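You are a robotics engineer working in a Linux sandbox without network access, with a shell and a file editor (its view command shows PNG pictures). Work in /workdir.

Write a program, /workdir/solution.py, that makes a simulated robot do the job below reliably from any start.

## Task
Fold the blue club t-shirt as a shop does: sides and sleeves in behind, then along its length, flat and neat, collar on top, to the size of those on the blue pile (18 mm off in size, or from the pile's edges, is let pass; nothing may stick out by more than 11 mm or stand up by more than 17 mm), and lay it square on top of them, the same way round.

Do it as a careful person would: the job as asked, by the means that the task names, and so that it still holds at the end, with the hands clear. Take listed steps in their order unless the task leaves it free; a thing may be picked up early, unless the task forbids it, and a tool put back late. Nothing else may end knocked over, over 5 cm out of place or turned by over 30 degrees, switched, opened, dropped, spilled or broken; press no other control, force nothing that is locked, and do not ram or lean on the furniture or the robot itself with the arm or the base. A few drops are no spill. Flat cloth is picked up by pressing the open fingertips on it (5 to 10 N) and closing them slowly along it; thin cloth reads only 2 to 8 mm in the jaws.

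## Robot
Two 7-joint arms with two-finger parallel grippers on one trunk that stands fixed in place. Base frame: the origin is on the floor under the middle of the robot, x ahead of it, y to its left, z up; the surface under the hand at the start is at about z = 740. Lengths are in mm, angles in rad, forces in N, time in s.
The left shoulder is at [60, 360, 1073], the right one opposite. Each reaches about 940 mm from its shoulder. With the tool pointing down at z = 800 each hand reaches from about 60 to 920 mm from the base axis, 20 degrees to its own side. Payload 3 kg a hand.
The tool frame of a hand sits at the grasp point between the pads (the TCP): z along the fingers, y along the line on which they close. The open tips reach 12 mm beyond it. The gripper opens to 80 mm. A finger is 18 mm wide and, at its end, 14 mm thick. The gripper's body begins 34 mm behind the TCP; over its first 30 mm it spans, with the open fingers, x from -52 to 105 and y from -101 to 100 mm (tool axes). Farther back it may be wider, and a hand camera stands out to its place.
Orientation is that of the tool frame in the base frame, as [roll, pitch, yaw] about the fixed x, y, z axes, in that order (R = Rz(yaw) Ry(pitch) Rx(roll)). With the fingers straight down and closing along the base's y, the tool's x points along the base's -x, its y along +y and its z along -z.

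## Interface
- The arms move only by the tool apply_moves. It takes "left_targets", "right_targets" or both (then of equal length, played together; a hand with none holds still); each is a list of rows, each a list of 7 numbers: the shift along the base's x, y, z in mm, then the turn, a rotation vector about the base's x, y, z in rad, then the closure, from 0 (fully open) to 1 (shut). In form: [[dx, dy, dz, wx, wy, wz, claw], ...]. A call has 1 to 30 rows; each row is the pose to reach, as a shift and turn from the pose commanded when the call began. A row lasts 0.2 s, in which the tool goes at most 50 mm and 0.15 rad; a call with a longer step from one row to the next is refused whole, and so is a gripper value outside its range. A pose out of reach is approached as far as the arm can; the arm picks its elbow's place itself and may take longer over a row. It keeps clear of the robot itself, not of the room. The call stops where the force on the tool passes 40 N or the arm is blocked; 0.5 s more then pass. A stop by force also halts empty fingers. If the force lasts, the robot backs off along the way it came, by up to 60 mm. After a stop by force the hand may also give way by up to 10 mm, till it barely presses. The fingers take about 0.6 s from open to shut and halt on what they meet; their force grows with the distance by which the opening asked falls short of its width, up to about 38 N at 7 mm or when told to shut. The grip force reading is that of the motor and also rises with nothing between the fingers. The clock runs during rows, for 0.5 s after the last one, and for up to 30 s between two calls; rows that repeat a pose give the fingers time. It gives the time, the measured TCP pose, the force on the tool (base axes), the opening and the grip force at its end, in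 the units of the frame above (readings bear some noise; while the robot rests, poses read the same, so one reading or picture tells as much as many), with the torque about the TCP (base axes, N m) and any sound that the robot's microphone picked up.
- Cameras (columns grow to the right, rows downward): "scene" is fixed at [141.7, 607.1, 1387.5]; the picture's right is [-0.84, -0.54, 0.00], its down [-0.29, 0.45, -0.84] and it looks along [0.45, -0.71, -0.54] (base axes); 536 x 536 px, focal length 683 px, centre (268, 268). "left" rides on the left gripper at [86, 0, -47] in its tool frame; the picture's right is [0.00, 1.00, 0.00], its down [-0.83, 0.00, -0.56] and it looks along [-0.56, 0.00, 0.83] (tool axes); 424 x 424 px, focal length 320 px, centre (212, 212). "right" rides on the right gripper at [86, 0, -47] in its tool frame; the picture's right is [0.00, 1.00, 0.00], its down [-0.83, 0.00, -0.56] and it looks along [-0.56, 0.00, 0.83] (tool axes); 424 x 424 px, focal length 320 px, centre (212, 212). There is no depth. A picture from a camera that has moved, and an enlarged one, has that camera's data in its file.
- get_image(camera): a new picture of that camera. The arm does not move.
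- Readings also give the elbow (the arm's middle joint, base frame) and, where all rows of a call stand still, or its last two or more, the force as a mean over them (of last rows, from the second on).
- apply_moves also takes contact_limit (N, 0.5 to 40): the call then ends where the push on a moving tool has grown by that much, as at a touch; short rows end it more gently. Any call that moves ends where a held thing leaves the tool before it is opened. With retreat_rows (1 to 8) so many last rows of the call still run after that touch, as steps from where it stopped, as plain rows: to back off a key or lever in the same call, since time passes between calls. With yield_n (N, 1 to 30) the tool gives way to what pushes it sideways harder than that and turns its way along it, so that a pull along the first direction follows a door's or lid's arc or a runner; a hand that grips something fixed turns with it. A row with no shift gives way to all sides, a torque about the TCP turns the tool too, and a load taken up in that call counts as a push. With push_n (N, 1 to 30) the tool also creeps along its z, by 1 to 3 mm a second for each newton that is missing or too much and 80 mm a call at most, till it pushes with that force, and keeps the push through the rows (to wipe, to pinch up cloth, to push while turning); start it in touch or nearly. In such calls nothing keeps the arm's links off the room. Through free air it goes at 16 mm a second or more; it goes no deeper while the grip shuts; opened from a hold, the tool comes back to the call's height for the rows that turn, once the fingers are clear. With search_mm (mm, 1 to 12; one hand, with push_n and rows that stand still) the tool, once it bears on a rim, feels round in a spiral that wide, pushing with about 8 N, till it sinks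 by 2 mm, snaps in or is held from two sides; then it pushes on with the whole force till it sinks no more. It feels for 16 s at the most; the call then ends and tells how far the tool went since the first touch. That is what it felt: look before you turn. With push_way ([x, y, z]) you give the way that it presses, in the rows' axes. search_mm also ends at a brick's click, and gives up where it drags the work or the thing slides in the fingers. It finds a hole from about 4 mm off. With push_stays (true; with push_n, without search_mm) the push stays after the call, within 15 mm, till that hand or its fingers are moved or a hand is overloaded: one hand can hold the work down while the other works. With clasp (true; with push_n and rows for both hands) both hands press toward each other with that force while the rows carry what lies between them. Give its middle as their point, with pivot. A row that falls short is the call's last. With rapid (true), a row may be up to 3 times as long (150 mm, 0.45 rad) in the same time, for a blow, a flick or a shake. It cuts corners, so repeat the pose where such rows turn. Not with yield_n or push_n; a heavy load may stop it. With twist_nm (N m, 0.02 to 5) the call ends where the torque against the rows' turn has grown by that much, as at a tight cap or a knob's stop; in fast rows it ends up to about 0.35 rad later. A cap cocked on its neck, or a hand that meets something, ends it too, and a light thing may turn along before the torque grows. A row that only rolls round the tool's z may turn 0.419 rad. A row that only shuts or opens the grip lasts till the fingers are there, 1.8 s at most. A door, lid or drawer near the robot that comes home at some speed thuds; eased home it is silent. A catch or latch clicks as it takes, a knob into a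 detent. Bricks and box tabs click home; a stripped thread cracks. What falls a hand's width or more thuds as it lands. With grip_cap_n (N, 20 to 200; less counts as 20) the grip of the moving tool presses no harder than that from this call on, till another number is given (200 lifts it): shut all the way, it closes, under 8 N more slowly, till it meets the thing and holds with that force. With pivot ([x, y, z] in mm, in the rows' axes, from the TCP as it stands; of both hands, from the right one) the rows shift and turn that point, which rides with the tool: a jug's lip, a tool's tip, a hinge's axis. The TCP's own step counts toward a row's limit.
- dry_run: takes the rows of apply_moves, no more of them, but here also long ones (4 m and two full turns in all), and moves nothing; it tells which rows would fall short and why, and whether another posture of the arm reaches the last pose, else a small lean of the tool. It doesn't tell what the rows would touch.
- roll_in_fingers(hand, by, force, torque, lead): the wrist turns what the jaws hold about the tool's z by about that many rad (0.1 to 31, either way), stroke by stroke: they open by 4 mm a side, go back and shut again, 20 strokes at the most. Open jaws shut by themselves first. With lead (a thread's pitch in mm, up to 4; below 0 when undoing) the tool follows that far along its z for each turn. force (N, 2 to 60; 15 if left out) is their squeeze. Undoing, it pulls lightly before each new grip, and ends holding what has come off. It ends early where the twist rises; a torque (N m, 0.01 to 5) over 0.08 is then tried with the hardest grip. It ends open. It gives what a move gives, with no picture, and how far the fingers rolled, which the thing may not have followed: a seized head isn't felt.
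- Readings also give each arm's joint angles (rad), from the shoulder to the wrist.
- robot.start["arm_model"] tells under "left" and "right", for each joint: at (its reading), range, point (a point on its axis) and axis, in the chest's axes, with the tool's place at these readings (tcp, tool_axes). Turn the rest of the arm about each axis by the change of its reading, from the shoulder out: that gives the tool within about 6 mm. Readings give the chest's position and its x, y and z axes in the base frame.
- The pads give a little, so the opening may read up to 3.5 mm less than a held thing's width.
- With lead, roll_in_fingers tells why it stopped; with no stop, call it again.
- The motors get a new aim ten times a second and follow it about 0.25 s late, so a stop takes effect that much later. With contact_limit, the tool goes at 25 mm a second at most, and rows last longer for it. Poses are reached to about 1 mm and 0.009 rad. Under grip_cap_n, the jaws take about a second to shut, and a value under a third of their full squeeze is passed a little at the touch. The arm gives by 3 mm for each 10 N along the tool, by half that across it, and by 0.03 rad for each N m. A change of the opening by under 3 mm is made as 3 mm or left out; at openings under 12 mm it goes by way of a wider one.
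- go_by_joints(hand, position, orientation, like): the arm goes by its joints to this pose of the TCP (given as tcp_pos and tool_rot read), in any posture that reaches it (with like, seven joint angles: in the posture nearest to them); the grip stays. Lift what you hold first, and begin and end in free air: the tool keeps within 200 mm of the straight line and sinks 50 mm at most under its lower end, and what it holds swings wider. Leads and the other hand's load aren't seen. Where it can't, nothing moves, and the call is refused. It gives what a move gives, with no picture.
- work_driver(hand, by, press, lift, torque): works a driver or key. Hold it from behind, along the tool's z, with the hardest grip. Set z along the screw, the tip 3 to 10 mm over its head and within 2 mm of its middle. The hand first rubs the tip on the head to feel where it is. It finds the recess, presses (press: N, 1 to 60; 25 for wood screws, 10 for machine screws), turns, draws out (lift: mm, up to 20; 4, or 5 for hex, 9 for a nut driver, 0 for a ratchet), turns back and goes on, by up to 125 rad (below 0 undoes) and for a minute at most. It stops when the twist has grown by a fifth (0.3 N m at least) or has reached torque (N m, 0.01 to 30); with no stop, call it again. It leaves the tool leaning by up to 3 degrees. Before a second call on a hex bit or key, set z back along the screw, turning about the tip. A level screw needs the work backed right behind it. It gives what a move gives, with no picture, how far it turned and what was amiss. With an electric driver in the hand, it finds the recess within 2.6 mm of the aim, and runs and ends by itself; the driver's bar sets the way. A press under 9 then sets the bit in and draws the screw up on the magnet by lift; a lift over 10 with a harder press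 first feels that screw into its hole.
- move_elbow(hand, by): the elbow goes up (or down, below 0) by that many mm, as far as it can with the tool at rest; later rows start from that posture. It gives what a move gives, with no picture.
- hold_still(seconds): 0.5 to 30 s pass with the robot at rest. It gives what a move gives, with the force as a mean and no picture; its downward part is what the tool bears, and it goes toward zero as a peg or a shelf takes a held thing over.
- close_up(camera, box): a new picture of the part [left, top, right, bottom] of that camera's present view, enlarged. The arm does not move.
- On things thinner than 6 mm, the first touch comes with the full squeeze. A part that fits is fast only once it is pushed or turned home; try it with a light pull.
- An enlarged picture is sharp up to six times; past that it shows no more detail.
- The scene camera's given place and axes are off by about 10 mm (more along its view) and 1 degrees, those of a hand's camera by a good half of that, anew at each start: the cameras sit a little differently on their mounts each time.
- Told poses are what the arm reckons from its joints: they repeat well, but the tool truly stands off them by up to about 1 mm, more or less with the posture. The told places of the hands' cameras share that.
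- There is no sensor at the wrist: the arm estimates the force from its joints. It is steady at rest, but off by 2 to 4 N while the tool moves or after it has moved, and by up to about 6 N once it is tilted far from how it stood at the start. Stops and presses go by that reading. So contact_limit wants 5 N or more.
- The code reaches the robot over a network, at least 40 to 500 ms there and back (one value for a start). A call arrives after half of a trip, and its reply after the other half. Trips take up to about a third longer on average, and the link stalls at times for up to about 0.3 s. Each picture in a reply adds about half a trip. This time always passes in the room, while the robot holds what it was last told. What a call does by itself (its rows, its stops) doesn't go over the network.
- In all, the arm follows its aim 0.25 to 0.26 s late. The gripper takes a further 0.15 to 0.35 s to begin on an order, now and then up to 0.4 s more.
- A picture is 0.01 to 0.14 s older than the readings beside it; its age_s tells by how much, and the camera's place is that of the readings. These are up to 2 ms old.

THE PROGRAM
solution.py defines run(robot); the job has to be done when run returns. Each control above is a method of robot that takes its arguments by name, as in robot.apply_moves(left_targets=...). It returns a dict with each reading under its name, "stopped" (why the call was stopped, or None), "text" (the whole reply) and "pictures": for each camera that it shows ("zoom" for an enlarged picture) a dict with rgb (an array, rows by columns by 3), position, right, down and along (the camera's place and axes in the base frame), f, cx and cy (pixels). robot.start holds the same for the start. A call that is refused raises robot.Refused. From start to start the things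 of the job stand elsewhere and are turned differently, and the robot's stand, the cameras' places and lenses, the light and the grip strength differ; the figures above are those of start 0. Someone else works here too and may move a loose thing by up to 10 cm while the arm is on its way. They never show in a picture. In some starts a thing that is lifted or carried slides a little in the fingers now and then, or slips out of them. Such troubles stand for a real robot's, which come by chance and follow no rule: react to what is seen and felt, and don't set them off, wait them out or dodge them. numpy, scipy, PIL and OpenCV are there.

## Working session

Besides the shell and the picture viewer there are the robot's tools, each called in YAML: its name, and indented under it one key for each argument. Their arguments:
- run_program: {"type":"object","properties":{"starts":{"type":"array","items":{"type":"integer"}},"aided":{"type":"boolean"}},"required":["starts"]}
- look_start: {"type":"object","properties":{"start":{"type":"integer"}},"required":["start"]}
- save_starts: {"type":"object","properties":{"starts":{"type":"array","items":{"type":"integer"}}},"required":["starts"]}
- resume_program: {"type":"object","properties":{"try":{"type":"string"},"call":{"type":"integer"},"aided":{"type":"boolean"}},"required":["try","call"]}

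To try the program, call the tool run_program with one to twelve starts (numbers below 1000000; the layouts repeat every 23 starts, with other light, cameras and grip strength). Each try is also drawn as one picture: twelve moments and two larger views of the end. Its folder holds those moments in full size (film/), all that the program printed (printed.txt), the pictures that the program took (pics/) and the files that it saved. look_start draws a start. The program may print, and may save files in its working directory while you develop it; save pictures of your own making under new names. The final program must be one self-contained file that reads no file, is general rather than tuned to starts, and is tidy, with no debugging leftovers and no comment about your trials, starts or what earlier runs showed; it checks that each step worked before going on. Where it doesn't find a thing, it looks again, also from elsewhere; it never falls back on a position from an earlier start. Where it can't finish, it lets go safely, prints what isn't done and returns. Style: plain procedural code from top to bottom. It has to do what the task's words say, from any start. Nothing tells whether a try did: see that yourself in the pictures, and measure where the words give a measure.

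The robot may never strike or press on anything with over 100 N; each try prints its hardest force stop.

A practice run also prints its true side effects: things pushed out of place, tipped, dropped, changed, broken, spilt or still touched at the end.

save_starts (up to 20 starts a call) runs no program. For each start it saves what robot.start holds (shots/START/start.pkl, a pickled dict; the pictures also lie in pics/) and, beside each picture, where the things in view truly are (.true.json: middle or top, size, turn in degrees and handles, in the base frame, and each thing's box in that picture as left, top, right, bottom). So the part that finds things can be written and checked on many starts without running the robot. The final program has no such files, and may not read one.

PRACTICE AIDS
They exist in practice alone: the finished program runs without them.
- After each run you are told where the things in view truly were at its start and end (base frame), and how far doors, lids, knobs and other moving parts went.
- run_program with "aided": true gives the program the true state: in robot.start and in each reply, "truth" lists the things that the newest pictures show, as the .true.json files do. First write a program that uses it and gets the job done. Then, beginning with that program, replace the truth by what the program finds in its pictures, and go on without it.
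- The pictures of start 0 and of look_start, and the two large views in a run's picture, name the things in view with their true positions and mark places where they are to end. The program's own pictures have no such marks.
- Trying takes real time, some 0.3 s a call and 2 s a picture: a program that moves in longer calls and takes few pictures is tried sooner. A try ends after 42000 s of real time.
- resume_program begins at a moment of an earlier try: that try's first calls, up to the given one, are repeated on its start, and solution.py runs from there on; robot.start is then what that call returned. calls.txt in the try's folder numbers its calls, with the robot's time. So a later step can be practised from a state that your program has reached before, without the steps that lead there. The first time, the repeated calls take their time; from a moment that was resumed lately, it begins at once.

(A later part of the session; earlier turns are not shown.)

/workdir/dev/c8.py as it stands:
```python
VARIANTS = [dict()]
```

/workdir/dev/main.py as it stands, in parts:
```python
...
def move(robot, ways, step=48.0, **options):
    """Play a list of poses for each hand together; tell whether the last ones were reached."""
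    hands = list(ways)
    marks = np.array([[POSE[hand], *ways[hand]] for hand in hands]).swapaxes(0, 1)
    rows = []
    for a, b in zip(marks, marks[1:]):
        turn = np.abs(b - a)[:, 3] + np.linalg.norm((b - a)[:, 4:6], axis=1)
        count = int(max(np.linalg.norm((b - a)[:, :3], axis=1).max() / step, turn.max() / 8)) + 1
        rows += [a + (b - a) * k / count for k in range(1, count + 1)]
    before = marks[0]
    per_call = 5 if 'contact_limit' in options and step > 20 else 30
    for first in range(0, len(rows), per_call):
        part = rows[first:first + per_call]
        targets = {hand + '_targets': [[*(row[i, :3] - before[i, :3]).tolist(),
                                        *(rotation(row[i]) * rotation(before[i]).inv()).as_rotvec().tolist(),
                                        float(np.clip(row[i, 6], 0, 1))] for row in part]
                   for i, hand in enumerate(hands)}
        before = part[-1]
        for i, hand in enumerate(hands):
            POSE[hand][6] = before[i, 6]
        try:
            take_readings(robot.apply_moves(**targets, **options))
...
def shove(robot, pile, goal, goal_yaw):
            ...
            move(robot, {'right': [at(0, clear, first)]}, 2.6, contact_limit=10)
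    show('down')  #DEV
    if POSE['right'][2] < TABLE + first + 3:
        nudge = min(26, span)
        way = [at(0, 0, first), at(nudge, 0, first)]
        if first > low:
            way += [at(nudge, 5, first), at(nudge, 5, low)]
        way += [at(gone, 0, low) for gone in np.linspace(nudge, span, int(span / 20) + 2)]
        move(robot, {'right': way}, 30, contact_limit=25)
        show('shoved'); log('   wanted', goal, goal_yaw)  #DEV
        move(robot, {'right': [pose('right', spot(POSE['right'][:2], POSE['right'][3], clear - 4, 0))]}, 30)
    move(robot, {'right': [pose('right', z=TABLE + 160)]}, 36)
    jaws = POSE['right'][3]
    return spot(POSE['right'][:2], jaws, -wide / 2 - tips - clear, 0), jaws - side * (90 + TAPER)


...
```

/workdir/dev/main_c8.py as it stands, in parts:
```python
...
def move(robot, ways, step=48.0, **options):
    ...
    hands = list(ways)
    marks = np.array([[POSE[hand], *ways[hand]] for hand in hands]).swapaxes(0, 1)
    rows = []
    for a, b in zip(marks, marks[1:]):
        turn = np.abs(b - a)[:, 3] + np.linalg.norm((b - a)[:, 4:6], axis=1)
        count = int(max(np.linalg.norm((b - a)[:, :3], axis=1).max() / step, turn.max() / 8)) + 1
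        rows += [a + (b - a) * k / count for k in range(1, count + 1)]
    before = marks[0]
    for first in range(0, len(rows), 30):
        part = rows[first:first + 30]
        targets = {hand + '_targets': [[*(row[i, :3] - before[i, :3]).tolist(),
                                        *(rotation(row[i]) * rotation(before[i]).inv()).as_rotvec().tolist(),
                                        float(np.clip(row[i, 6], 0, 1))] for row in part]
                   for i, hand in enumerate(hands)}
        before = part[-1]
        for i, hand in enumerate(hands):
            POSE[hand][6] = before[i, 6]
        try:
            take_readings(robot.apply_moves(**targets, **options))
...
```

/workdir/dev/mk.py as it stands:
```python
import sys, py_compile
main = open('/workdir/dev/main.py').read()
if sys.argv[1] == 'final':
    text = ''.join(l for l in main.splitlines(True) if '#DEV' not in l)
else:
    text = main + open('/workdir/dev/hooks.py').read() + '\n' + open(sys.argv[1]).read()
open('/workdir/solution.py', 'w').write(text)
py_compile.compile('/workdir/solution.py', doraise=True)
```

```bash
cd /workdir/dev; python - <<'E'
s=open('main.py').read()
old="""    per_call = 5 if 'contact_limit' in options and step > 20 else 30
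    for first in range(0, len(rows), per_call):
        part = rows[first:first + per_call]
"""
new="""    for first in range(0, len(rows), 30):
        part = rows[first:first + 30]
"""
assert old in s
s=s.replace(old,new)
old="""        move(robot, {'right': way}, 30, contact_limit=25)
"""
new="""        while way and move(robot, {'right': way[:4]}, 30, contact_limit=25):
            way = way[4:]
"""
assert old in s
s=s.replace(old,new)
open('main.py','w').write(s)
E
python mk.py c8.py; python fake.py 3 | tail -30; cut -c1-250 /workdir/runs/021_start312/log.txt
```

```text
   near right 251 [0.5 1.1 1.5 1.5]
[down] t=174.3 real=4 R[563, -294, 766, -83] w80.0/0.0 Fz0.0
[shoved] t=177.1 real=4 R[550, -245, 757, -83] w80.0/0.0 Fz0.0
   wanted [ 525.2 -130.1] 11.9
[pile] t=182.5 real=4 
pile [ 536.3 -167.7] 11.9 207.5 237.1 []
[strip] t=188.5 real=4 
   strip [541.7 165.7] 6.7 208.8 493.8 L [104. 104. 105. 104. 105. 105. 104. 105. 104.] R [105. 104. 104. 104. 104. 105. 104. 105. 104.]
   near left 385 [ 9.   9.2  9.8 10. ]
   near right 385 [10.  10.  10.3 11. ]
[pinched] t=201.3 real=4 L[542, 208, 757, -83] w7.0/25.0 Fz0.0 R[552, 125, 757, 97] w7.0/25.0 Fz0.0
[hang] t=209.2 real=4 
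[laid] t=213.5 real=4 L[435, -145, 812, -78] w7.0/25.0 Fz0.0 R[453, -229, 812, 102] w7.0/25.0 Fz0.0
[released] t=216.1 real=4 L[435, -145, 925, -78] w30.0/0.0 Fz0.0 R[453, -229, 925, 102] w30.0/0.0 Fz0.0
[pressed] t=225.1 real=4 L[497, -91, 920, -78] w20.0/0.0 Fz0.0 R[531, -253, 920, 102] w20.0/0.0 Fz0.0
[placed] t=232.9 real=4 
   placed [ 537.4 -172.3] 9.3 200.3 233.1 L [ 95.  96.  97.  98.  99. 100. 102. 103. 104.] R [ 97.  99.  98.  98.  99. 101. 101. 103. 104.]
   edges 6.2 -0.2 -0.0 4.1 []
   near right 413 [ 6.   6.3  7.1 12. ]
[down] t=255.2 real=4 R[507, -30, 756, 106] w80.0/0.0 Fz0.0
[shoved] t=262.3 real=4 R[597, -342, 756, 106] w80.0/0.0 Fz0.0
   wanted [ 620.  -450.1] 11.9
[pile] t=267.9 real=4 
pile [ 611.7 -424.3] 12.0 197.0 225.5 []
   near right 417 [6.5 6.8 7.2 7.5]
[down] t=275.2 real=4 R[582, -287, 756, 107] w80.0/0.0 Fz0.0
[shoved] t=277.8 real=4 R[596, -342, 756, 107] w80.0/0.0 Fz0.0
   wanted [ 619.4 -450.3] 12.0
[pile] t=283.4 real=4 
pile [ 620.4 -456.5] 12.1 196.7 225.6 []
{}
[start] t=0.0 real=0 R[464, -241, 979, 0] w80.0/0.0 Fz0.0 top 748.0 c [576, -71, 742] neck [799, -50, 742] [[300, 86, 742], [335, -278, 743], [729, -332, 743], [676, 214, 743]]
calibrate right [ 1.2  1.   0.  -0.9 -0.3  1.5]
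[pile] t=23.8 real=58  top 748.0 c [576, -71, 742] neck [799, -50, 742] [[300, 86, 742], [335, -278, 743], [729, -332, 743], [676, 214, 743]]
pile [ 645.6 -511.9] 8.0 205.9 234.8 [([645, -511, 771], 9.0), ([657, -499, 750], 6.0)]
calibrate left [ 0.2  0.4 -0.   0.6 -0.8  0.2]
spread [319.6 -97.5] 6.0 496.2
   near left 342 [0.5 0.5 1.1 1.8]
   near right 337 [0.5 2.1 2.1 3. ]
[pinched] t=57.2 real=487 L[758, 44, 755, -174] w4.2/9.6 Fz6.9 R[323, 2, 755, 6] w4.5/11.5 Fz7.1 top 755.0 c [576, -65, 743] neck [798, -38, 742] [[300, 66, 742], [333, -264, 742], [726, -321, 742], [683, 202, 742]]
[top] t=60.1 real=608 L[760, 25, 946, -174] w4.0/10.4 Fz-0.4 R[323, -19, 945, 6] w4.8/11.3 Fz-0.7 top 941.0 c [572, -32, 828] neck [793, 10, 849] [[309, -17, 874], [321, -146, 742], [713, -207, 742], [696, 38, 772]]
[laid] t=64.5 real=776 L[747, 290, 761, -174] w4.2/10.5 Fz-0.6 R[311, 239, 762, 7] w3.5/37.5 Fz3.5 top 763.0 c [568, 152, 745] neck [787, 210, 742] [[302, 199, 741], [326, -24, 742], [721, -73, 742], [693, 135, 741]]
[released] t=67.3 real=863 L[746, 290, 874, -174] w22.2/0.1 Fz-1.2 R[310, 238, 874, 7] w22.5/0.0 Fz0.3 top 763.0 c [569, 151, 744] neck [786, 210, 742] [[306, 196, 742], [327, -23, 742], [721, -73, 742], [694, 135, 741]]
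half [310.6 152.5] 6.8 177.7 -83.5 [ 99.  99.  98.  97.  98.  98.  99.  97.  98.  98.  99. 100.]
   near left 343 [4.  4.2 5.  5.4]
   near right 322 [3. 4. 4. 5.]
[pinched] t=97.0 real=1162 L[769, 110, 754, -173] w4.8/10.3 Fz7.2 R[336, 60, 755, 7] w3.5/36.9 Fz6.8 top 761.0 c [570, 149, 745] neck [788, 198, 742] [[307, 196, 742], [325, -9, 743], [725, -62, 742], [695, 133, 741]]
[top] t=100.4 real=1296 L[749, 284, 947, -173] w4.8/10.8 Fz-0.2 R[314, 233, 945, 7] w3.5/37.2 Fz0.0 top 944.0 c [557, 252, 826] neck [777, 285, 848] [[307, 195, 742], [298, 218, 868], [682, 254, 767], [694, 134, 743]]
[laid] t=104.0 real=1434 L[771, 108, 761, -173] w4.8/10.3 Fz0.2 R[334, 56, 762, 7] w3.5/37.3 Fz1.2 top 761.0 c [566, 173, 746] neck [788, 195, 742] [[308, 191, 742], [311, 107, 741], [678, 258, 748], [695, 124, 741]]
[released] t=107.7 real=1539 L[771, 108, 873, -173] w21.8/0.1 Fz-1.2 R[334, 55, 874, 7] w21.5/0.0 Fz-0.9 top 760.0 c [565, 174, 746] neck [786, 195, 742] [[308, 191, 742], [312, 109, 742], [677, 258, 748], [694, 124, 741]]
[strip] t=118.1 real=1565  top 760.0 c [565, 174, 746] neck [786, 195, 742] [[308, 191, 742], [312, 109, 742], [677, 258, 748], [694, 124, 741]]
   strip [553.7 172. ] 6.9 198.2 489.9 L [106. 105. 101. 100.  99.  98.  97.  97.  97.] R [100. 100. 101. 102. 101.  99.  97.  95.  95.]
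[pile] t=123.6 real=1579  top 760.0 c [565, 174, 746] neck [786, 195, 742] [[308, 191, 742], [312, 109, 742], [677, 258, 748], [694, 124, 741]]
pile [ 645.9 -512.2] 8.7 204.4 234.8 [([645, -511, 771], 9.0), ([657, -499, 750], 6.0)]
   near right 222 [1.6 2.5 3.5 3.5]
[down] t=131.5 real=1597 R[665, -638, 766, -86] w79.8/0.0 Fz1.0 top 760.0 c [565, 174, 746] neck [786, 195, 742] [[308, 191, 742], [312, 109, 742], [677, 258, 748], [694, 124, 741]]
[shoved] t=149.0 real=1690 R[574, -244, 757, -86] w79.8/0.1 Fz-1.3 top 760.0 c [565, 174, 746] neck [786, 195, 742] [[308, 191, 742], [312, 109, 742], [677, 258, 748], [694, 124, 741]]
   wanted [ 556.3 -130. ] 8.7
[pile] t=153.8 real=1703  top 760.0 c [565, 174, 746] neck [786, 195, 742] [[308, 191, 742], [312, 109, 742], [677, 258, 748], [694, 124, 741]]
pile [ 571.5 -130.1] 7.4 203.9 233.7 [([571, -128, 771], 7.0), ([657, -499, 750], 6.0)]
[strip] t=159.0 real=1721  top 760.0 c [565, 174, 746] neck [786, 195, 742] [[308, 191, 742], [312, 109, 742], [677, 258, 748], [694, 124, 741]]
   strip [553.5 171.9] 6.9 198.2 489.5 L [106. 105. 101. 100. 100.  98.  97.  97.  97.] R [100. 100. 101. 101. 101.  99.  97.  95.  95.]
   near left 381 [ 7.   9.  10.1 11.1]
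   near right 364 [ 7.  11.9 14.1 16. ]
[pinched] t=180.2 real=2172 L[554, 213, 758, -83] w8.2/6.3 Fz9.2 R[564, 131, 759, 97] w6.5/29.6 Fz8.7 top 769.0 c [563, 175, 746] neck [764, 199, 742] [[331, 199, 742], [338, 114, 742], [653, 257, 748], [674, 124, 741]]
[hang] t=189.1 real=2627  top 1064.0 c [733, -109, 948] neck [751, -114, 837] [[729, -69, 813], [740, -146, 806], [741, -54, 917], [714, -100, 898]]
[laid] t=194.2 real=2912 L[464, -102, 812, -82] w7.8/4.5 Fz0.1 R[475, -187, 813, 98] w6.2/29.1 Fz-0.2 top 820.0 c [559, -133, 795] neck [677, -127, 797] [[678, -67, 794], [700, -165, 793], [589, -76, 798], [600, -114, 788]]
[released] t=197.1 real=3042 L[464, -103, 925, -82] w29.8/0.1 Fz-1.0 R[475, -188, 925, 98] w30.2/0.1 Fz-0.8 top 816.0 c [558, -133, 795] neck [677, -127, 797] [[678, -67, 794], [700, -164, 793], [589, -75, 798], [600, -114, 788]]
[pressed] t=206.3 real=3226 L[540, -52, 920, -83] w19.8/0.0 Fz-1.8 R[560, -214, 920, 98] w20.2/0.0 Fz-0.6 top 812.0 c [557, -133, 794] neck [676, -126, 797] [[677, -66, 793], [700, -165, 793], [588, -76, 797], [600, -114, 788]]
[placed] t=216.6 real=3249  top 812.0 c [557, -133, 794] neck [676, -126, 797] [[677, -66, 793], [700, -165, 793], [588, -76, 797], [600, -114, 788]]
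   placed [ 568.8 -134.6] 6.4 206.8 255.1 L [ 96. 101. 101. 102. 103. 105. 106. 105. 102.] R [ 84. 101. 101. 102. 105. 105. 106. 105. 102.]
   edges -13.6 6.0 4.9 9.3 [([571, -128, 771], 7.0), ([582, -125, 750], 8.0)]
   near right 359 [1.  1.4 2.  5. ]
[down] t=234.0 real=3294 R[552, 8, 756, 102] w79.5/0.1 Fz2.3 top 812.0 c [557, -133, 794] neck [676, -126, 797] [[677, -66, 793], [700, -165, 793], [588, -76, 797], [600, -114, 788]]
   !! REFUSED
[shoved] t=250.4 real=3877 R[619, -342, 756, 101] w79.5/0.1 Fz1.8 top 812.0 c [620, -461, 794] neck [739, -455, 797] [[740, -395, 793], [763, -493, 793], [651, -404, 797], [663, -442, 788]]
   wanted [ 645.9 -512.2] 8.7
[pile] t=256.6 real=3896  top 812.0 c [620, -461, 794] neck [739, -455, 797] [[740, -395, 793], [763, -493, 793], [651, -404, 797], [663, -442, 788]]
pile [ 632.2 -462.9] 6.4 206.3 254.8 [([634, -456, 771], 7.0), ([645, -453, 750], 7.0)]
   near right 366 [1.6 1.6 2.5 5.5]
[down] t=265.8 real=3921 R[616, -325, 756, 101] w79.5/0.1 Fz3.1 top 812.0 c [620, -461, 794] neck [739, -455, 797] [[740, -395, 793], [763, -493, 793], [651, -404, 797], [663, -442, 788]]
[shoved] t=269.9 real=4005 R[630, -404, 756, 101] w79.5/0.0 Fz1.7 top 812.0 c [632, -520, 794] neck [750, -514, 797] [[753, -454, 793], [774, -553, 793], [663, -463, 797], [675, -501, 788]]
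   wanted [ 641.8 -512.9] 6.4
[pile] t=275.9 real=4023  top 812.0 c [632, -520, 794] neck [750, -514, 797] [[753, -454, 793], [774, -553, 793], [663, -463, 797], [675, -501, 788]]
pile [ 643.8 -522.1] 6.0 206.4 254.8 [([645, -515, 771], 7.0), ([657, -512, 750], 6.0)]
```

run_program:
  starts: [400,401,402,403,404,405,406,407,408,409,410,411]
  aided: true

```text
start 400: the program ran to its end; ended at 283 s after 141 calls; force stops 0; side effects: none; picture: runs/022_start400/film.png
truly, at the start (base frame, mm): blue club t-shirt middle [538.0, -84.0, 742.0], its own corners (two of the hem, then the upper outer ends) [[297.0, 122.0, 742.0], [262.0, -241.0, 743.0], [639.0, -369.0, 743.0], [690.0, 178.0, 743.0]], the middle of its top edge [761.0, -105.0, 742.0], 100% lying open; folded blue t-shirt middle [677.0, -556.0, 771.0], turned -73.0 degrees; folded blue t-shirt middle [687.0, -543.0, 750.0], turned -76.0 degrees
truly, at the end (base frame, mm): blue club t-shirt middle [669.0, -553.0, 796.0], its own corners (two of the hem, then the upper outer ends) [[771.0, -469.0, 793.0], [777.0, -545.0, 786.0], [693.0, -492.0, 805.0], [732.0, -555.0, 793.0]], the middle of its top edge [779.0, -521.0, 785.0], 26% lying open; address label middle [530.0, -800.0, 815.0], turned -90.0 degrees; red motor box middle [308.0, -762.0, 764.0], turned -90.0 degrees; green wheel box middle [408.0, -805.0, 760.0], turned -90.0 degrees; folded blue t-shirt middle [681.0, -561.0, 771.0], turned -73.0 degrees; label feeder middle [556.0, -800.0, 777.0], turned -90.0 degrees; folded blue t-shirt middle [692.0, -557.0, 750.0], turned -73.0 degrees; blue servo box middle [310.0, -844.0, 757.0], turned -90.0 degrees
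truly, parts that move: brown carton left top flap turns from 90 (shut) to 0 (open) degrees: 0 at the start, 0 to 0 on the way, 0 at the end; brown carton front top flap turns from 90 (shut) to 0 (open) degrees: 0 at the start, 0 to 0 on the way, 0 at the end

start 401: the program ran to its end; ended at 280 s after 137 calls; force stops 0; side effects: none; picture: runs/022_start401/film.png
truly, at the start (base frame, mm): blue club t-shirt middle [556.0, -3.0, 742.0], its own corners (two of the hem, then the upper outer ends) [[290.0, 170.0, 742.0], [303.0, -194.0, 743.0], [693.0, -272.0, 743.0], [673.0, 276.0, 743.0]], the middle of its top edge [780.0, 6.0, 742.0], 100% lying open; folded blue t-shirt middle [550.0, -425.0, 771.0], turned -99.0 degrees; folded blue t-shirt middle [559.0, -430.0, 750.0], turned -102.0 degrees
truly, at the end (base frame, mm): blue club t-shirt middle [547.0, -434.0, 795.0], its own corners (two of the hem, then the upper outer ends) [[685.0, -403.0, 789.0], [660.0, -473.0, 792.0], [589.0, -383.0, 795.0], [596.0, -433.0, 792.0]], the middle of its top edge [664.0, -459.0, 799.0], 26% lying open; red motor box middle [358.0, -662.0, 764.0], turned -90.0 degrees; address label middle [580.0, -700.0, 815.0], turned -90.0 degrees; green wheel box middle [458.0, -705.0, 760.0], turned -90.0 degrees; folded blue t-shirt middle [551.0, -431.0, 771.0], turned -99.0 degrees; blue servo box middle [360.0, -744.0, 757.0], turned -90.0 degrees; folded blue t-shirt middle [558.0, -443.0, 750.0], turned -99.0 degrees; label feeder middle [606.0, -700.0, 777.0], turned -90.0 degrees; brown carton left bottom flap middle [380.0, -880.0, 748.0], turned to 0.0 degrees (shut 90.0, open 0.0); brown carton left wall middle [465.0, -880.0, 748.0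], turned to 2.0 degrees (shut 90.0, open 0.0)
truly, parts that move: brown carton left bottom flap turns from 90 (shut) to 0 (open) degrees: 0 at the start, 0 to 0 on the way, 0 at the end; brown carton left wall turns from 90 (shut) to 0 (open) degrees: 2 at the start, 2 to 2 on the way, 2 at the end; brown carton front bottom flap turns from 90 (shut) to 0 (open) degrees: 0 at the start, 0 to 0 on the way, 0 at the end; brown carton left top flap turns from 90 (shut) to 0 (open) degrees: 0 at the start, 0 to 0 on the way, 0 at the end

start 402: the program ran to its end; ended at 259 s after 139 calls; force stops 0; side effects: none; picture: runs/022_start402/film.png
truly, at the start (base frame, mm): blue club t-shirt middle [555.0, -63.0, 742.0], its own corners (two of the hem, then the upper outer ends) [[330.0, 161.0, 742.0], [268.0, -198.0, 743.0], [633.0, -355.0, 743.0], [727.0, 185.0, 743.0]], the middle of its top edge [776.0, -102.0, 742.0], 100% lying open; folded blue t-shirt middle [565.0, -496.0, 771.0], turned -91.0 degrees; folded blue t-shirt middle [574.0, -493.0, 750.0], turned -93.0 degrees
truly, at the end (base frame, mm): blue club t-shirt middle [559.0, -504.0, 795.0], its own corners (two of the hem, then the upper outer ends) [[665.0, -477.0, 791.0], [693.0, -557.0, 796.0], [602.0, -452.0, 796.0], [609.0, -481.0, 795.0]], the middle of its top edge [679.0, -510.0, 793.0], 27% lying open; address label middle [530.0, -750.0, 815.0], turned -90.0 degrees; folded blue t-shirt middle [565.0, -501.0, 771.0], turned -91.0 degrees; folded blue t-shirt middle [573.0, -506.0, 750.0], turned -91.0 degrees; red motor box middle [308.0, -712.0, 764.0], turned -90.0 degrees; green wheel box middle [408.0, -755.0, 760.0], turned -90.0 degrees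; label feeder middle [556.0, -750.0, 777.0], turned -90.0 degrees; blue servo box middle [310.0, -794.0, 757.0], turned -90.0 degrees
truly, parts that move: brown carton left top flap turns from 90 (shut) to 0 (open) degrees: 0 at the start, 0 to 0 on the way, 0 at the end; brown carton left wall turns from 90 (shut) to 0 (open) degrees: 2 at the start, 2 to 2 on the way, 2 at the end; brown carton front top flap turns from 90 (shut) to 0 (open) degrees: 0 at the start, 0 to 0 on the way, 0 at the end; brown carton left bottom flap turns from 90 (shut) to 0 (open) degrees: 0 at the start, 0 to 0 on the way, 0 at the end

start 403: the program ran to its end; ended at 267 s after 139 calls; force stops 0; side effects: none; picture: runs/022_start403/film.png
truly, at the start (base frame, mm): blue club t-shirt middle [535.0, 58.0, 742.0], its own corners (two of the hem, then the upper outer ends) [[308.0, 279.0, 742.0], [249.0, -81.0, 743.0], [616.0, -233.0, 743.0], [704.0, 308.0, 743.0]], the middle of its top edge [756.0, 22.0, 742.0], 100% lying open
truly, at the end (base frame, mm): blue club t-shirt middle [695.0, -462.0, 794.0], its own corners (two of the hem, then the upper outer ends) [[785.0, -354.0, 792.0], [830.0, -448.0, 789.0], [700.0, -390.0, 801.0], [730.0, -424.0, 796.0]], the middle of its top edge [805.0, -421.0, 791.0], 27% lying open; address label middle [530.0, -700.0, 815.0], turned -90.0 degrees; red motor box middle [308.0, -662.0, 764.0], turned -90.0 degrees; green wheel box middle [408.0, -705.0, 760.0], turned -90.0 degrees; label feeder middle [556.0, -700.0, 777.0], turned -90.0 degrees; blue servo box middle [310.0, -744.0, 757.0], turned -90.0 degrees; folded blue t-shirt middle [700.0, -455.0, 771.0], turned -66.0 degrees; folded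 blue t-shirt middle [710.0, -456.0, 750.0], turned -66.0 degrees; brown carton left wall middle [415.0, -880.0, 748.0], turned to 2.0 degrees (shut 90.0, open 0.0)
truly, parts that move: brown carton left wall turns from 90 (shut) to 0 (open) degrees: 2 at the start, 2 to 2 on the way, 2 at the end

start 404: the program ran to its end; ended at 303 s after 136 calls; force stops 0; side effects: none; picture: runs/022_start404/film.png
truly, at the start (base frame, mm): blue club t-shirt middle [576.0, -71.0, 742.0], its own corners (two of the hem, then the upper outer ends) [[300.0, 86.0, 742.0], [335.0, -277.0, 743.0], [729.0, -332.0, 743.0], [676.0, 214.0, 743.0]], the middle of its top edge [799.0, -49.0, 742.0], 100% lying open; folded blue t-shirt middle [645.0, -511.0, 771.0], turned -81.0 degrees; folded blue t-shirt middle [657.0, -499.0, 750.0], turned -84.0 degrees
truly, at the end (base frame, mm): blue club t-shirt middle [645.0, -520.0, 794.0], its own corners (two of the hem, then the upper outer ends) [[763.0, -464.0, 787.0], [780.0, -549.0, 791.0], [675.0, -462.0, 796.0], [702.0, -552.0, 796.0]], the middle of its top edge [763.0, -505.0, 795.0], 28% lying open; address label middle [530.0, -750.0, 815.0], turned -90.0 degrees; red motor box middle [308.0, -712.0, 764.0], turned -90.0 degrees; green wheel box middle [408.0, -755.0, 760.0], turned -90.0 degrees; label feeder middle [556.0, -750.0, 777.0], turned -90.0 degrees; folded blue t-shirt middle [649.0, -516.0, 771.0], turned -81.0 degrees; folded blue t-shirt middle [660.0, -513.0, 750.0], turned -81.0 degrees; blue servo box middle [310.0, -794.0, 757.0], turned -90.0 degrees
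truly, parts that move: brown carton left top flap turns from 90 (shut) to 0 (open) degrees: 0 at the start, 0 to 0 on the way, 0 at the end; brown carton front top flap turns from 90 (shut) to 0 (open) degrees: 0 at the start, 0 to 0 on the way, 0 at the end; brown carton left wall turns from 90 (shut) to 0 (open) degrees: 2 at the start, 2 to 2 on the way, 2 at the end

start 405: the program ran to its end; ended at 274 s after 136 calls; force stops 0; side effects: none; picture: runs/022_start405/film.png
truly, at the start (base frame, mm): blue club t-shirt middle [552.0, -4.0, 742.0], its own corners (two of the hem, then the upper outer ends) [[283.0, 164.0, 742.0], [303.0, -201.0, 743.0], [694.0, -271.0, 743.0], [664.0, 277.0, 743.0]], the middle of its top edge [776.0, 8.0, 742.0], 100% lying open; folded blue t-shirt middle [679.0, -449.0, 771.0], turned -101.0 degrees; folded blue t-shirt middle [689.0, -453.0, 750.0], turned -103.0 degrees
truly, at the end (base frame, mm): blue club t-shirt middle [678.0, -455.0, 793.0], its own corners (two of the hem, then the upper outer ends) [[809.0, -405.0, 789.0], [809.0, -518.0, 786.0], [721.0, -398.0, 796.0], [719.0, -456.0, 786.0]], the middle of its top edge [792.0, -488.0, 791.0], 28% lying open; address label middle [530.0, -700.0, 815.0], turned -90.0 degrees; red motor box middle [308.0, -662.0, 764.0], turned -90.0 degrees; green wheel box middle [408.0, -705.0, 760.0], turned -90.0 degrees; label feeder middle [556.0, -700.0, 777.0], turned -90.0 degrees; blue servo box middle [310.0, -744.0, 757.0], turned -90.0 degrees; folded blue t-shirt middle [684.0, -455.0, 771.0], turned -98.0 degrees; folded blue t-shirt middle [692.0, -469.0, 750.0], turned -101.0 degrees; brown carton left wall middle [415.0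, -880.0, 748.0], turned to 2.0 degrees (shut 90.0, open 0.0)
truly, parts that move: brown carton left top flap turns from 90 (shut) to 0 (open) degrees: 0 at the start, 0 to 0 on the way, 0 at the end; brown carton front top flap turns from 90 (shut) to 0 (open) degrees: 0 at the start, 0 to 0 on the way, 0 at the end; brown carton left wall turns from 90 (shut) to 0 (open) degrees: 2 at the start, 2 to 2 on the way, 2 at the end

start 406: the program ran to its end; ended at 331 s after 139 calls; force stops 0; side effects: none; picture: runs/022_start406/film.png
truly, at the start (base frame, mm): blue club t-shirt middle [544.0, -20.0, 742.0], its own corners (two of the hem, then the upper outer ends) [[264.0, 130.0, 742.0], [308.0, -232.0, 743.0], [702.0, -277.0, 743.0], [637.0, 268.0, 743.0]], the middle of its top edge [766.0, 7.0, 742.0], 100% lying open; folded blue t-shirt middle [676.0, -491.0, 771.0], turned -97.0 degrees; folded blue t-shirt middle [685.0, -495.0, 750.0], turned -100.0 degrees
truly, at the end (base frame, mm): blue club t-shirt middle [677.0, -496.0, 793.0], its own corners (two of the hem, then the upper outer ends) [[806.0, -452.0, 789.0], [809.0, -580.0, 787.0], [720.0, -460.0, 795.0], [721.0, -525.0, 789.0]], the middle of its top edge [791.0, -511.0, 793.0], 28% lying open; address label middle [530.0, -750.0, 815.0], turned -90.0 degrees; red motor box middle [308.0, -712.0, 764.0], turned -90.0 degrees; green wheel box middle [408.0, -755.0, 760.0], turned -90.0 degrees; label feeder middle [556.0, -750.0, 777.0], turned -90.0 degrees; folded blue t-shirt middle [680.0, -495.0, 771.0], turned -95.0 degrees; blue servo box middle [310.0, -794.0, 757.0], turned -90.0 degrees; folded blue t-shirt middle [688.0, -506.0, 750.0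], turned -97.0 degrees
truly, parts that move: brown carton left top flap turns from 90 (shut) to 0 (open) degrees: 0 at the start, 0 to 0 on the way, 0 at the end; brown carton front top flap turns from 90 (shut) to 0 (open) degrees: 0 at the start, 0 to 0 on the way, 0 at the end; brown carton left wall turns from 90 (shut) to 0 (open) degrees: 2 at the start, 2 to 2 on the way, 2 at the end

start 407: the program ran to its end; ended at 261 s after 137 calls; force stops 0; side effects: none; picture: runs/022_start407/film.png
truly, at the start (base frame, mm): blue club t-shirt middle [525.0, 3.0, 742.0], its own corners (two of the hem, then the upper outer ends) [[260.0, 177.0, 742.0], [271.0, -187.0, 743.0], [660.0, -267.0, 743.0], [643.0, 282.0, 743.0]], the middle of its top edge [749.0, 10.0, 742.0], 100% lying open; folded blue t-shirt middle [697.0, -410.0, 771.0], turned -87.0 degrees; folded blue t-shirt middle [707.0, -403.0, 750.0], turned -89.0 degrees
truly, at the end (base frame, mm): blue club t-shirt middle [698.0, -418.0, 794.0], its own corners (two of the hem, then the upper outer ends) [[823.0, -372.0, 790.0], [826.0, -433.0, 794.0], [738.0, -360.0, 798.0], [745.0, -383.0, 793.0]], the middle of its top edge [815.0, -416.0, 801.0], 27% lying open; address label middle [530.0, -650.0, 815.0], turned -90.0 degrees; green wheel box middle [408.0, -655.0, 760.0], turned -90.0 degrees; red motor box middle [308.0, -612.0, 764.0], turned -90.0 degrees; label feeder middle [556.0, -650.0, 777.0], turned -90.0 degrees; blue servo box middle [310.0, -694.0, 757.0], turned -90.0 degrees; brown carton left wall middle [415.0, -830.0, 748.0], turned to 2.0 degrees (shut 90.0, open 0.0); brown carton left top flap middle [500.0, -830.0, 748.0], turned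 to 0.0 degrees (shut 90.0, open 0.0); brown carton left bottom flap middle [330.0, -830.0, 748.0], turned to 0.0 degrees (shut 90.0, open 0.0); folded blue t-shirt middle [699.0, -414.0, 771.0], turned -85.0 degrees; brown carton middle [415.0, -865.0, 742.0], turned -90.0 degrees; folded blue t-shirt middle [711.0, -416.0, 750.0], turned -87.0 degrees; brown carton front top flap middle [504.0, -865.0, 742.0], turned to 0.0 degrees (shut 90.0, open 0.0)
truly, parts that move: brown carton left wall turns from 90 (shut) to 0 (open) degrees: 2 at the start, 2 to 2 on the way, 2 at the end; brown carton left top flap turns from 90 (shut) to 0 (open) degrees: 0 at the start, 0 to 0 on the way, 0 at the end; brown carton front top flap turns from 90 (shut) to 0 (open) degrees: 0 at the start, 0 to 0 on the way, 0 at the end; brown carton left bottom flap turns from 90 (shut) to 0 (open) degrees: 0 at the start, 0 to 0 on the way, 0 at the end

start 408: the program ran to its end; ended at 274 s after 135 calls; force stops 0; side effects: none; picture: runs/022_start408/film.png
truly, at the start (base frame, mm): blue club t-shirt middle [544.0, 9.0, 742.0], its own corners (two of the hem, then the upper outer ends) [[277.0, 180.0, 742.0], [292.0, -184.0, 743.0], [682.0, -260.0, 743.0], [660.0, 288.0, 743.0]], the middle of its top edge [768.0, 18.0, 742.0], 100% lying open; folded blue t-shirt middle [665.0, -410.0, 771.0], turned -100.0 degrees; folded blue t-shirt middle [675.0, -415.0, 750.0], turned -102.0 degrees
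truly, at the end (base frame, mm): blue club t-shirt middle [657.0, -414.0, 793.0], its own corners (two of the hem, then the upper outer ends) [[791.0, -357.0, 804.0], [782.0, -468.0, 804.0], [705.0, -378.0, 794.0], [694.0, -446.0, 793.0]], the middle of its top edge [774.0, -439.0, 801.0], 29% lying open; address label middle [530.0, -650.0, 815.0], turned -90.0 degrees; green wheel box middle [408.0, -655.0, 760.0], turned -90.0 degrees; red motor box middle [308.0, -612.0, 764.0], turned -90.0 degrees; label feeder middle [556.0, -650.0, 777.0], turned -90.0 degrees; blue servo box middle [310.0, -694.0, 757.0], turned -90.0 degrees; folded blue t-shirt middle [669.0, -416.0, 771.0], turned -97.0 degrees; brown carton left wall middle [415.0, -830.0, 748.0], turned to 2.0 degrees (shut 90.0, open 0.0); brown carton left top flap middle [500.0, -830.0, 748.0], turned to 0.0 degrees (shut 90.0, open 0.0); brown carton left bottom flap middle [330.0, -830.0, 748.0], turned to 0.0 degrees (shut 90.0, open 0.0); folded blue t-shirt middle [676.0, -429.0, 750.0], turned -100.0 degrees; brown carton middle [415.0, -865.0, 742.0], turned -90.0 degrees; brown carton front top flap middle [504.0, -865.0, 742.0], turned to 0.0 degrees (shut 90.0, open 0.0)
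truly, parts that move: brown carton left wall turns from 90 (shut) to 0 (open) degrees: 2 at the start, 2 to 2 on the way, 2 at the end; brown carton left top flap turns from 90 (shut) to 0 (open) degrees: 0 at the start, 0 to 0 on the way, 0 at the end; brown carton front top flap turns from 90 (shut) to 0 (open) degrees: 0 at the start, 0 to 0 on the way, 0 at the end; brown carton left bottom flap turns from 90 (shut) to 0 (open) degrees: 0 at the start, 0 to 0 on the way, 0 at the end

start 409: the program ran to its end; ended at 295 s after 151 calls; force stops 0; side effects: none; picture: runs/022_start409/film.png
truly, at the start (base frame, mm): blue club t-shirt middle [539.0, -72.0, 742.0], its own corners (two of the hem, then the upper outer ends) [[253.0, 65.0, 742.0], [313.0, -295.0, 743.0], [709.0, -322.0, 743.0], [619.0, 219.0, 743.0]], the middle of its top edge [760.0, -35.0, 742.0], 100% lying open; folded blue t-shirt middle [564.0, -547.0, 771.0], turned -102.0 degrees; folded blue t-shirt middle [573.0, -550.0, 750.0], turned -104.0 degrees
truly, at the end (base frame, mm): blue club t-shirt middle [568.0, -551.0, 793.0], its own corners (two of the hem, then the upper outer ends) [[713.0, -513.0, 798.0], [687.0, -607.0, 795.0], [630.0, -509.0, 795.0], [606.0, -549.0, 786.0]], the middle of its top edge [678.0, -583.0, 794.0], 27% lying open; folded blue t-shirt middle [569.0, -545.0, 771.0], turned -102.0 degrees; folded blue t-shirt middle [574.0, -561.0, 750.0], turned -102.0 degrees; address label middle [530.0, -800.0, 815.0], turned -90.0 degrees; red motor box middle [308.0, -762.0, 764.0], turned -90.0 degrees; green wheel box middle [408.0, -805.0, 760.0], turned -90.0 degrees; label feeder middle [556.0, -800.0, 777.0], turned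 -90.0 degrees; blue servo box middle [310.0, -844.0, 757.0], turned -90.0 degrees
truly, parts that move: brown carton left top flap turns from 90 (shut) to 0 (open) degrees: 0 at the start, 0 to 0 on the way, 0 at the end; brown carton left wall turns from 90 (shut) to 0 (open) degrees: 2 at the start, 2 to 2 on the way, 2 at the end; brown carton front top flap turns from 90 (shut) to 0 (open) degrees: 0 at the start, 0 to 0 on the way, 0 at the end; brown carton left bottom flap turns from 90 (shut) to 0 (open) degrees: 0 at the start, 0 to 0 on the way, 0 at the end; brown carton front bottom flap turns from 90 (shut) to 0 (open) degrees: 0 at the start, 0 to 0 on the way, 0 at the end

start 410: the program ran to its end; ended at 308 s after 137 calls; force stops 0; side effects: none; picture: runs/022_start410/film.png
truly, at the start (base frame, mm): blue club t-shirt middle [532.0, 142.0, 742.0], its own corners (two of the hem, then the upper outer ends) [[273.0, 326.0, 742.0], [271.0, -39.0, 743.0], [657.0, -133.0, 743.0], [661.0, 416.0, 743.0]], the middle of its top edge [756.0, 141.0, 742.0], 100% lying open; folded blue t-shirt middle [593.0, -384.0, 771.0], turned -86.0 degrees; folded blue t-shirt middle [604.0, -377.0, 750.0], turned -89.0 degrees
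truly, at the end (base frame, mm): blue club t-shirt middle [582.0, -393.0, 794.0], its own corners (two of the hem, then the upper outer ends) [[705.0, -336.0, 791.0], [707.0, -415.0, 791.0], [612.0, -336.0, 799.0], [625.0, -388.0, 787.0]], the middle of its top edge [700.0, -387.0, 792.0], 26% lying open; address label middle [530.0, -600.0, 815.0], turned -90.0 degrees; green wheel box middle [408.0, -605.0, 760.0], turned -90.0 degrees; red motor box middle [308.0, -562.0, 764.0], turned -90.0 degrees; label feeder middle [556.0, -600.0, 777.0], turned -90.0 degrees; blue servo box middle [310.0, -644.0, 757.0], turned -90.0 degrees; folded blue t-shirt middle [594.0, -388.0, 771.0], turned -86.0 degrees; brown carton left wall middle [415.0, -780.0, 748.0], turned to 2.0 degrees (shut 90.0, open 0.0); brown carton left top flap middle [500.0, -780.0, 748.0], turned to 0.0 degrees (shut 90.0, open 0.0); brown carton left bottom flap middle [330.0, -780.0, 748.0], turned to 0.0 degrees (shut 90.0, open 0.0); folded blue t-shirt middle [606.0, -388.0, 750.0], turned -86.0 degrees; brown carton middle [415.0, -815.0, 742.0], turned -90.0 degrees; brown carton front top flap middle [504.0, -815.0, 742.0], turned to 0.0 degrees (shut 90.0, open 0.0); brown carton front bottom flap middle [326.0, -815.0, 742.0], turned to 0.0 degrees (shut 90.0, open 0.0)
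truly, parts that move: brown carton left top flap turns from 90 (shut) to 0 (open) degrees: 0 at the start, 0 to 0 on the way, 0 at the end; brown carton left wall turns from 90 (shut) to 0 (open) degrees: 2 at the start, 2 to 2 on the way, 2 at the end; brown carton front top flap turns from 90 (shut) to 0 (open) degrees: 0 at the start, 0 to 0 on the way, 0 at the end; brown carton left bottom flap turns from 90 (shut) to 0 (open) degrees: 0 at the start, 0 to 0 on the way, 0 at the end; brown carton front bottom flap turns from 90 (shut) to 0 (open) degrees: 0 at the start, 0 to 0 on the way, 0 at the end

start 411: the program ran to its end; ended at 381 s after 188 calls; force stops 0; side effects: none; picture: runs/022_start411/film.png
truly, at the start (base frame, mm): blue club t-shirt middle [538.0, 29.0, 742.0], its own corners (two of the hem, then the upper outer ends) [[313.0, 253.0, 742.0], [251.0, -106.0, 743.0], [616.0, -263.0, 743.0], [710.0, 278.0, 743.0]], the middle of its top edge [759.0, -9.0, 742.0], 100% lying open; folded blue t-shirt middle [655.0, -451.0, 771.0], turned -80.0 degrees; folded blue t-shirt middle [666.0, -439.0, 750.0], turned -83.0 degrees
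truly, at the end (base frame, mm): blue club t-shirt middle [629.0, -445.0, 795.0], its own corners (two of the hem, then the upper outer ends) [[737.0, -341.0, 784.0], [725.0, -452.0, 787.0], [685.0, -422.0, 804.0], [688.0, -463.0, 786.0]], the middle of its top edge [763.0, -439.0, 786.0], 29% lying open; address label middle [530.0, -700.0, 815.0], turned -90.0 degrees; red motor box middle [308.0, -662.0, 764.0], turned -90.0 degrees; green wheel box middle [408.0, -705.0, 760.0], turned -90.0 degrees; label feeder middle [556.0, -700.0, 777.0], turned -90.0 degrees; blue servo box middle [310.0, -744.0, 757.0], turned -90.0 degrees; folded blue t-shirt middle [657.0, -455.0, 771.0], turned -80.0 degrees; folded blue t-shirt middle [668.0, -452.0, 750.0], turned -80.0 degrees; brown carton left wall middle [415.0, -880.0, 748.0], turned to 2.0 degrees (shut 90.0, open 0.0)
truly, parts that move: brown carton front top flap turns from 90 (shut) to 0 (open) degrees: 0 at the start, 0 to 0 on the way, 0 at the end; brown carton left wall turns from 90 (shut) to 0 (open) degrees: 2 at the start, 2 to 2 on the way, 2 at the end
Not done: the shirt lies about 27 mm beyond an edge of the pile.
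```

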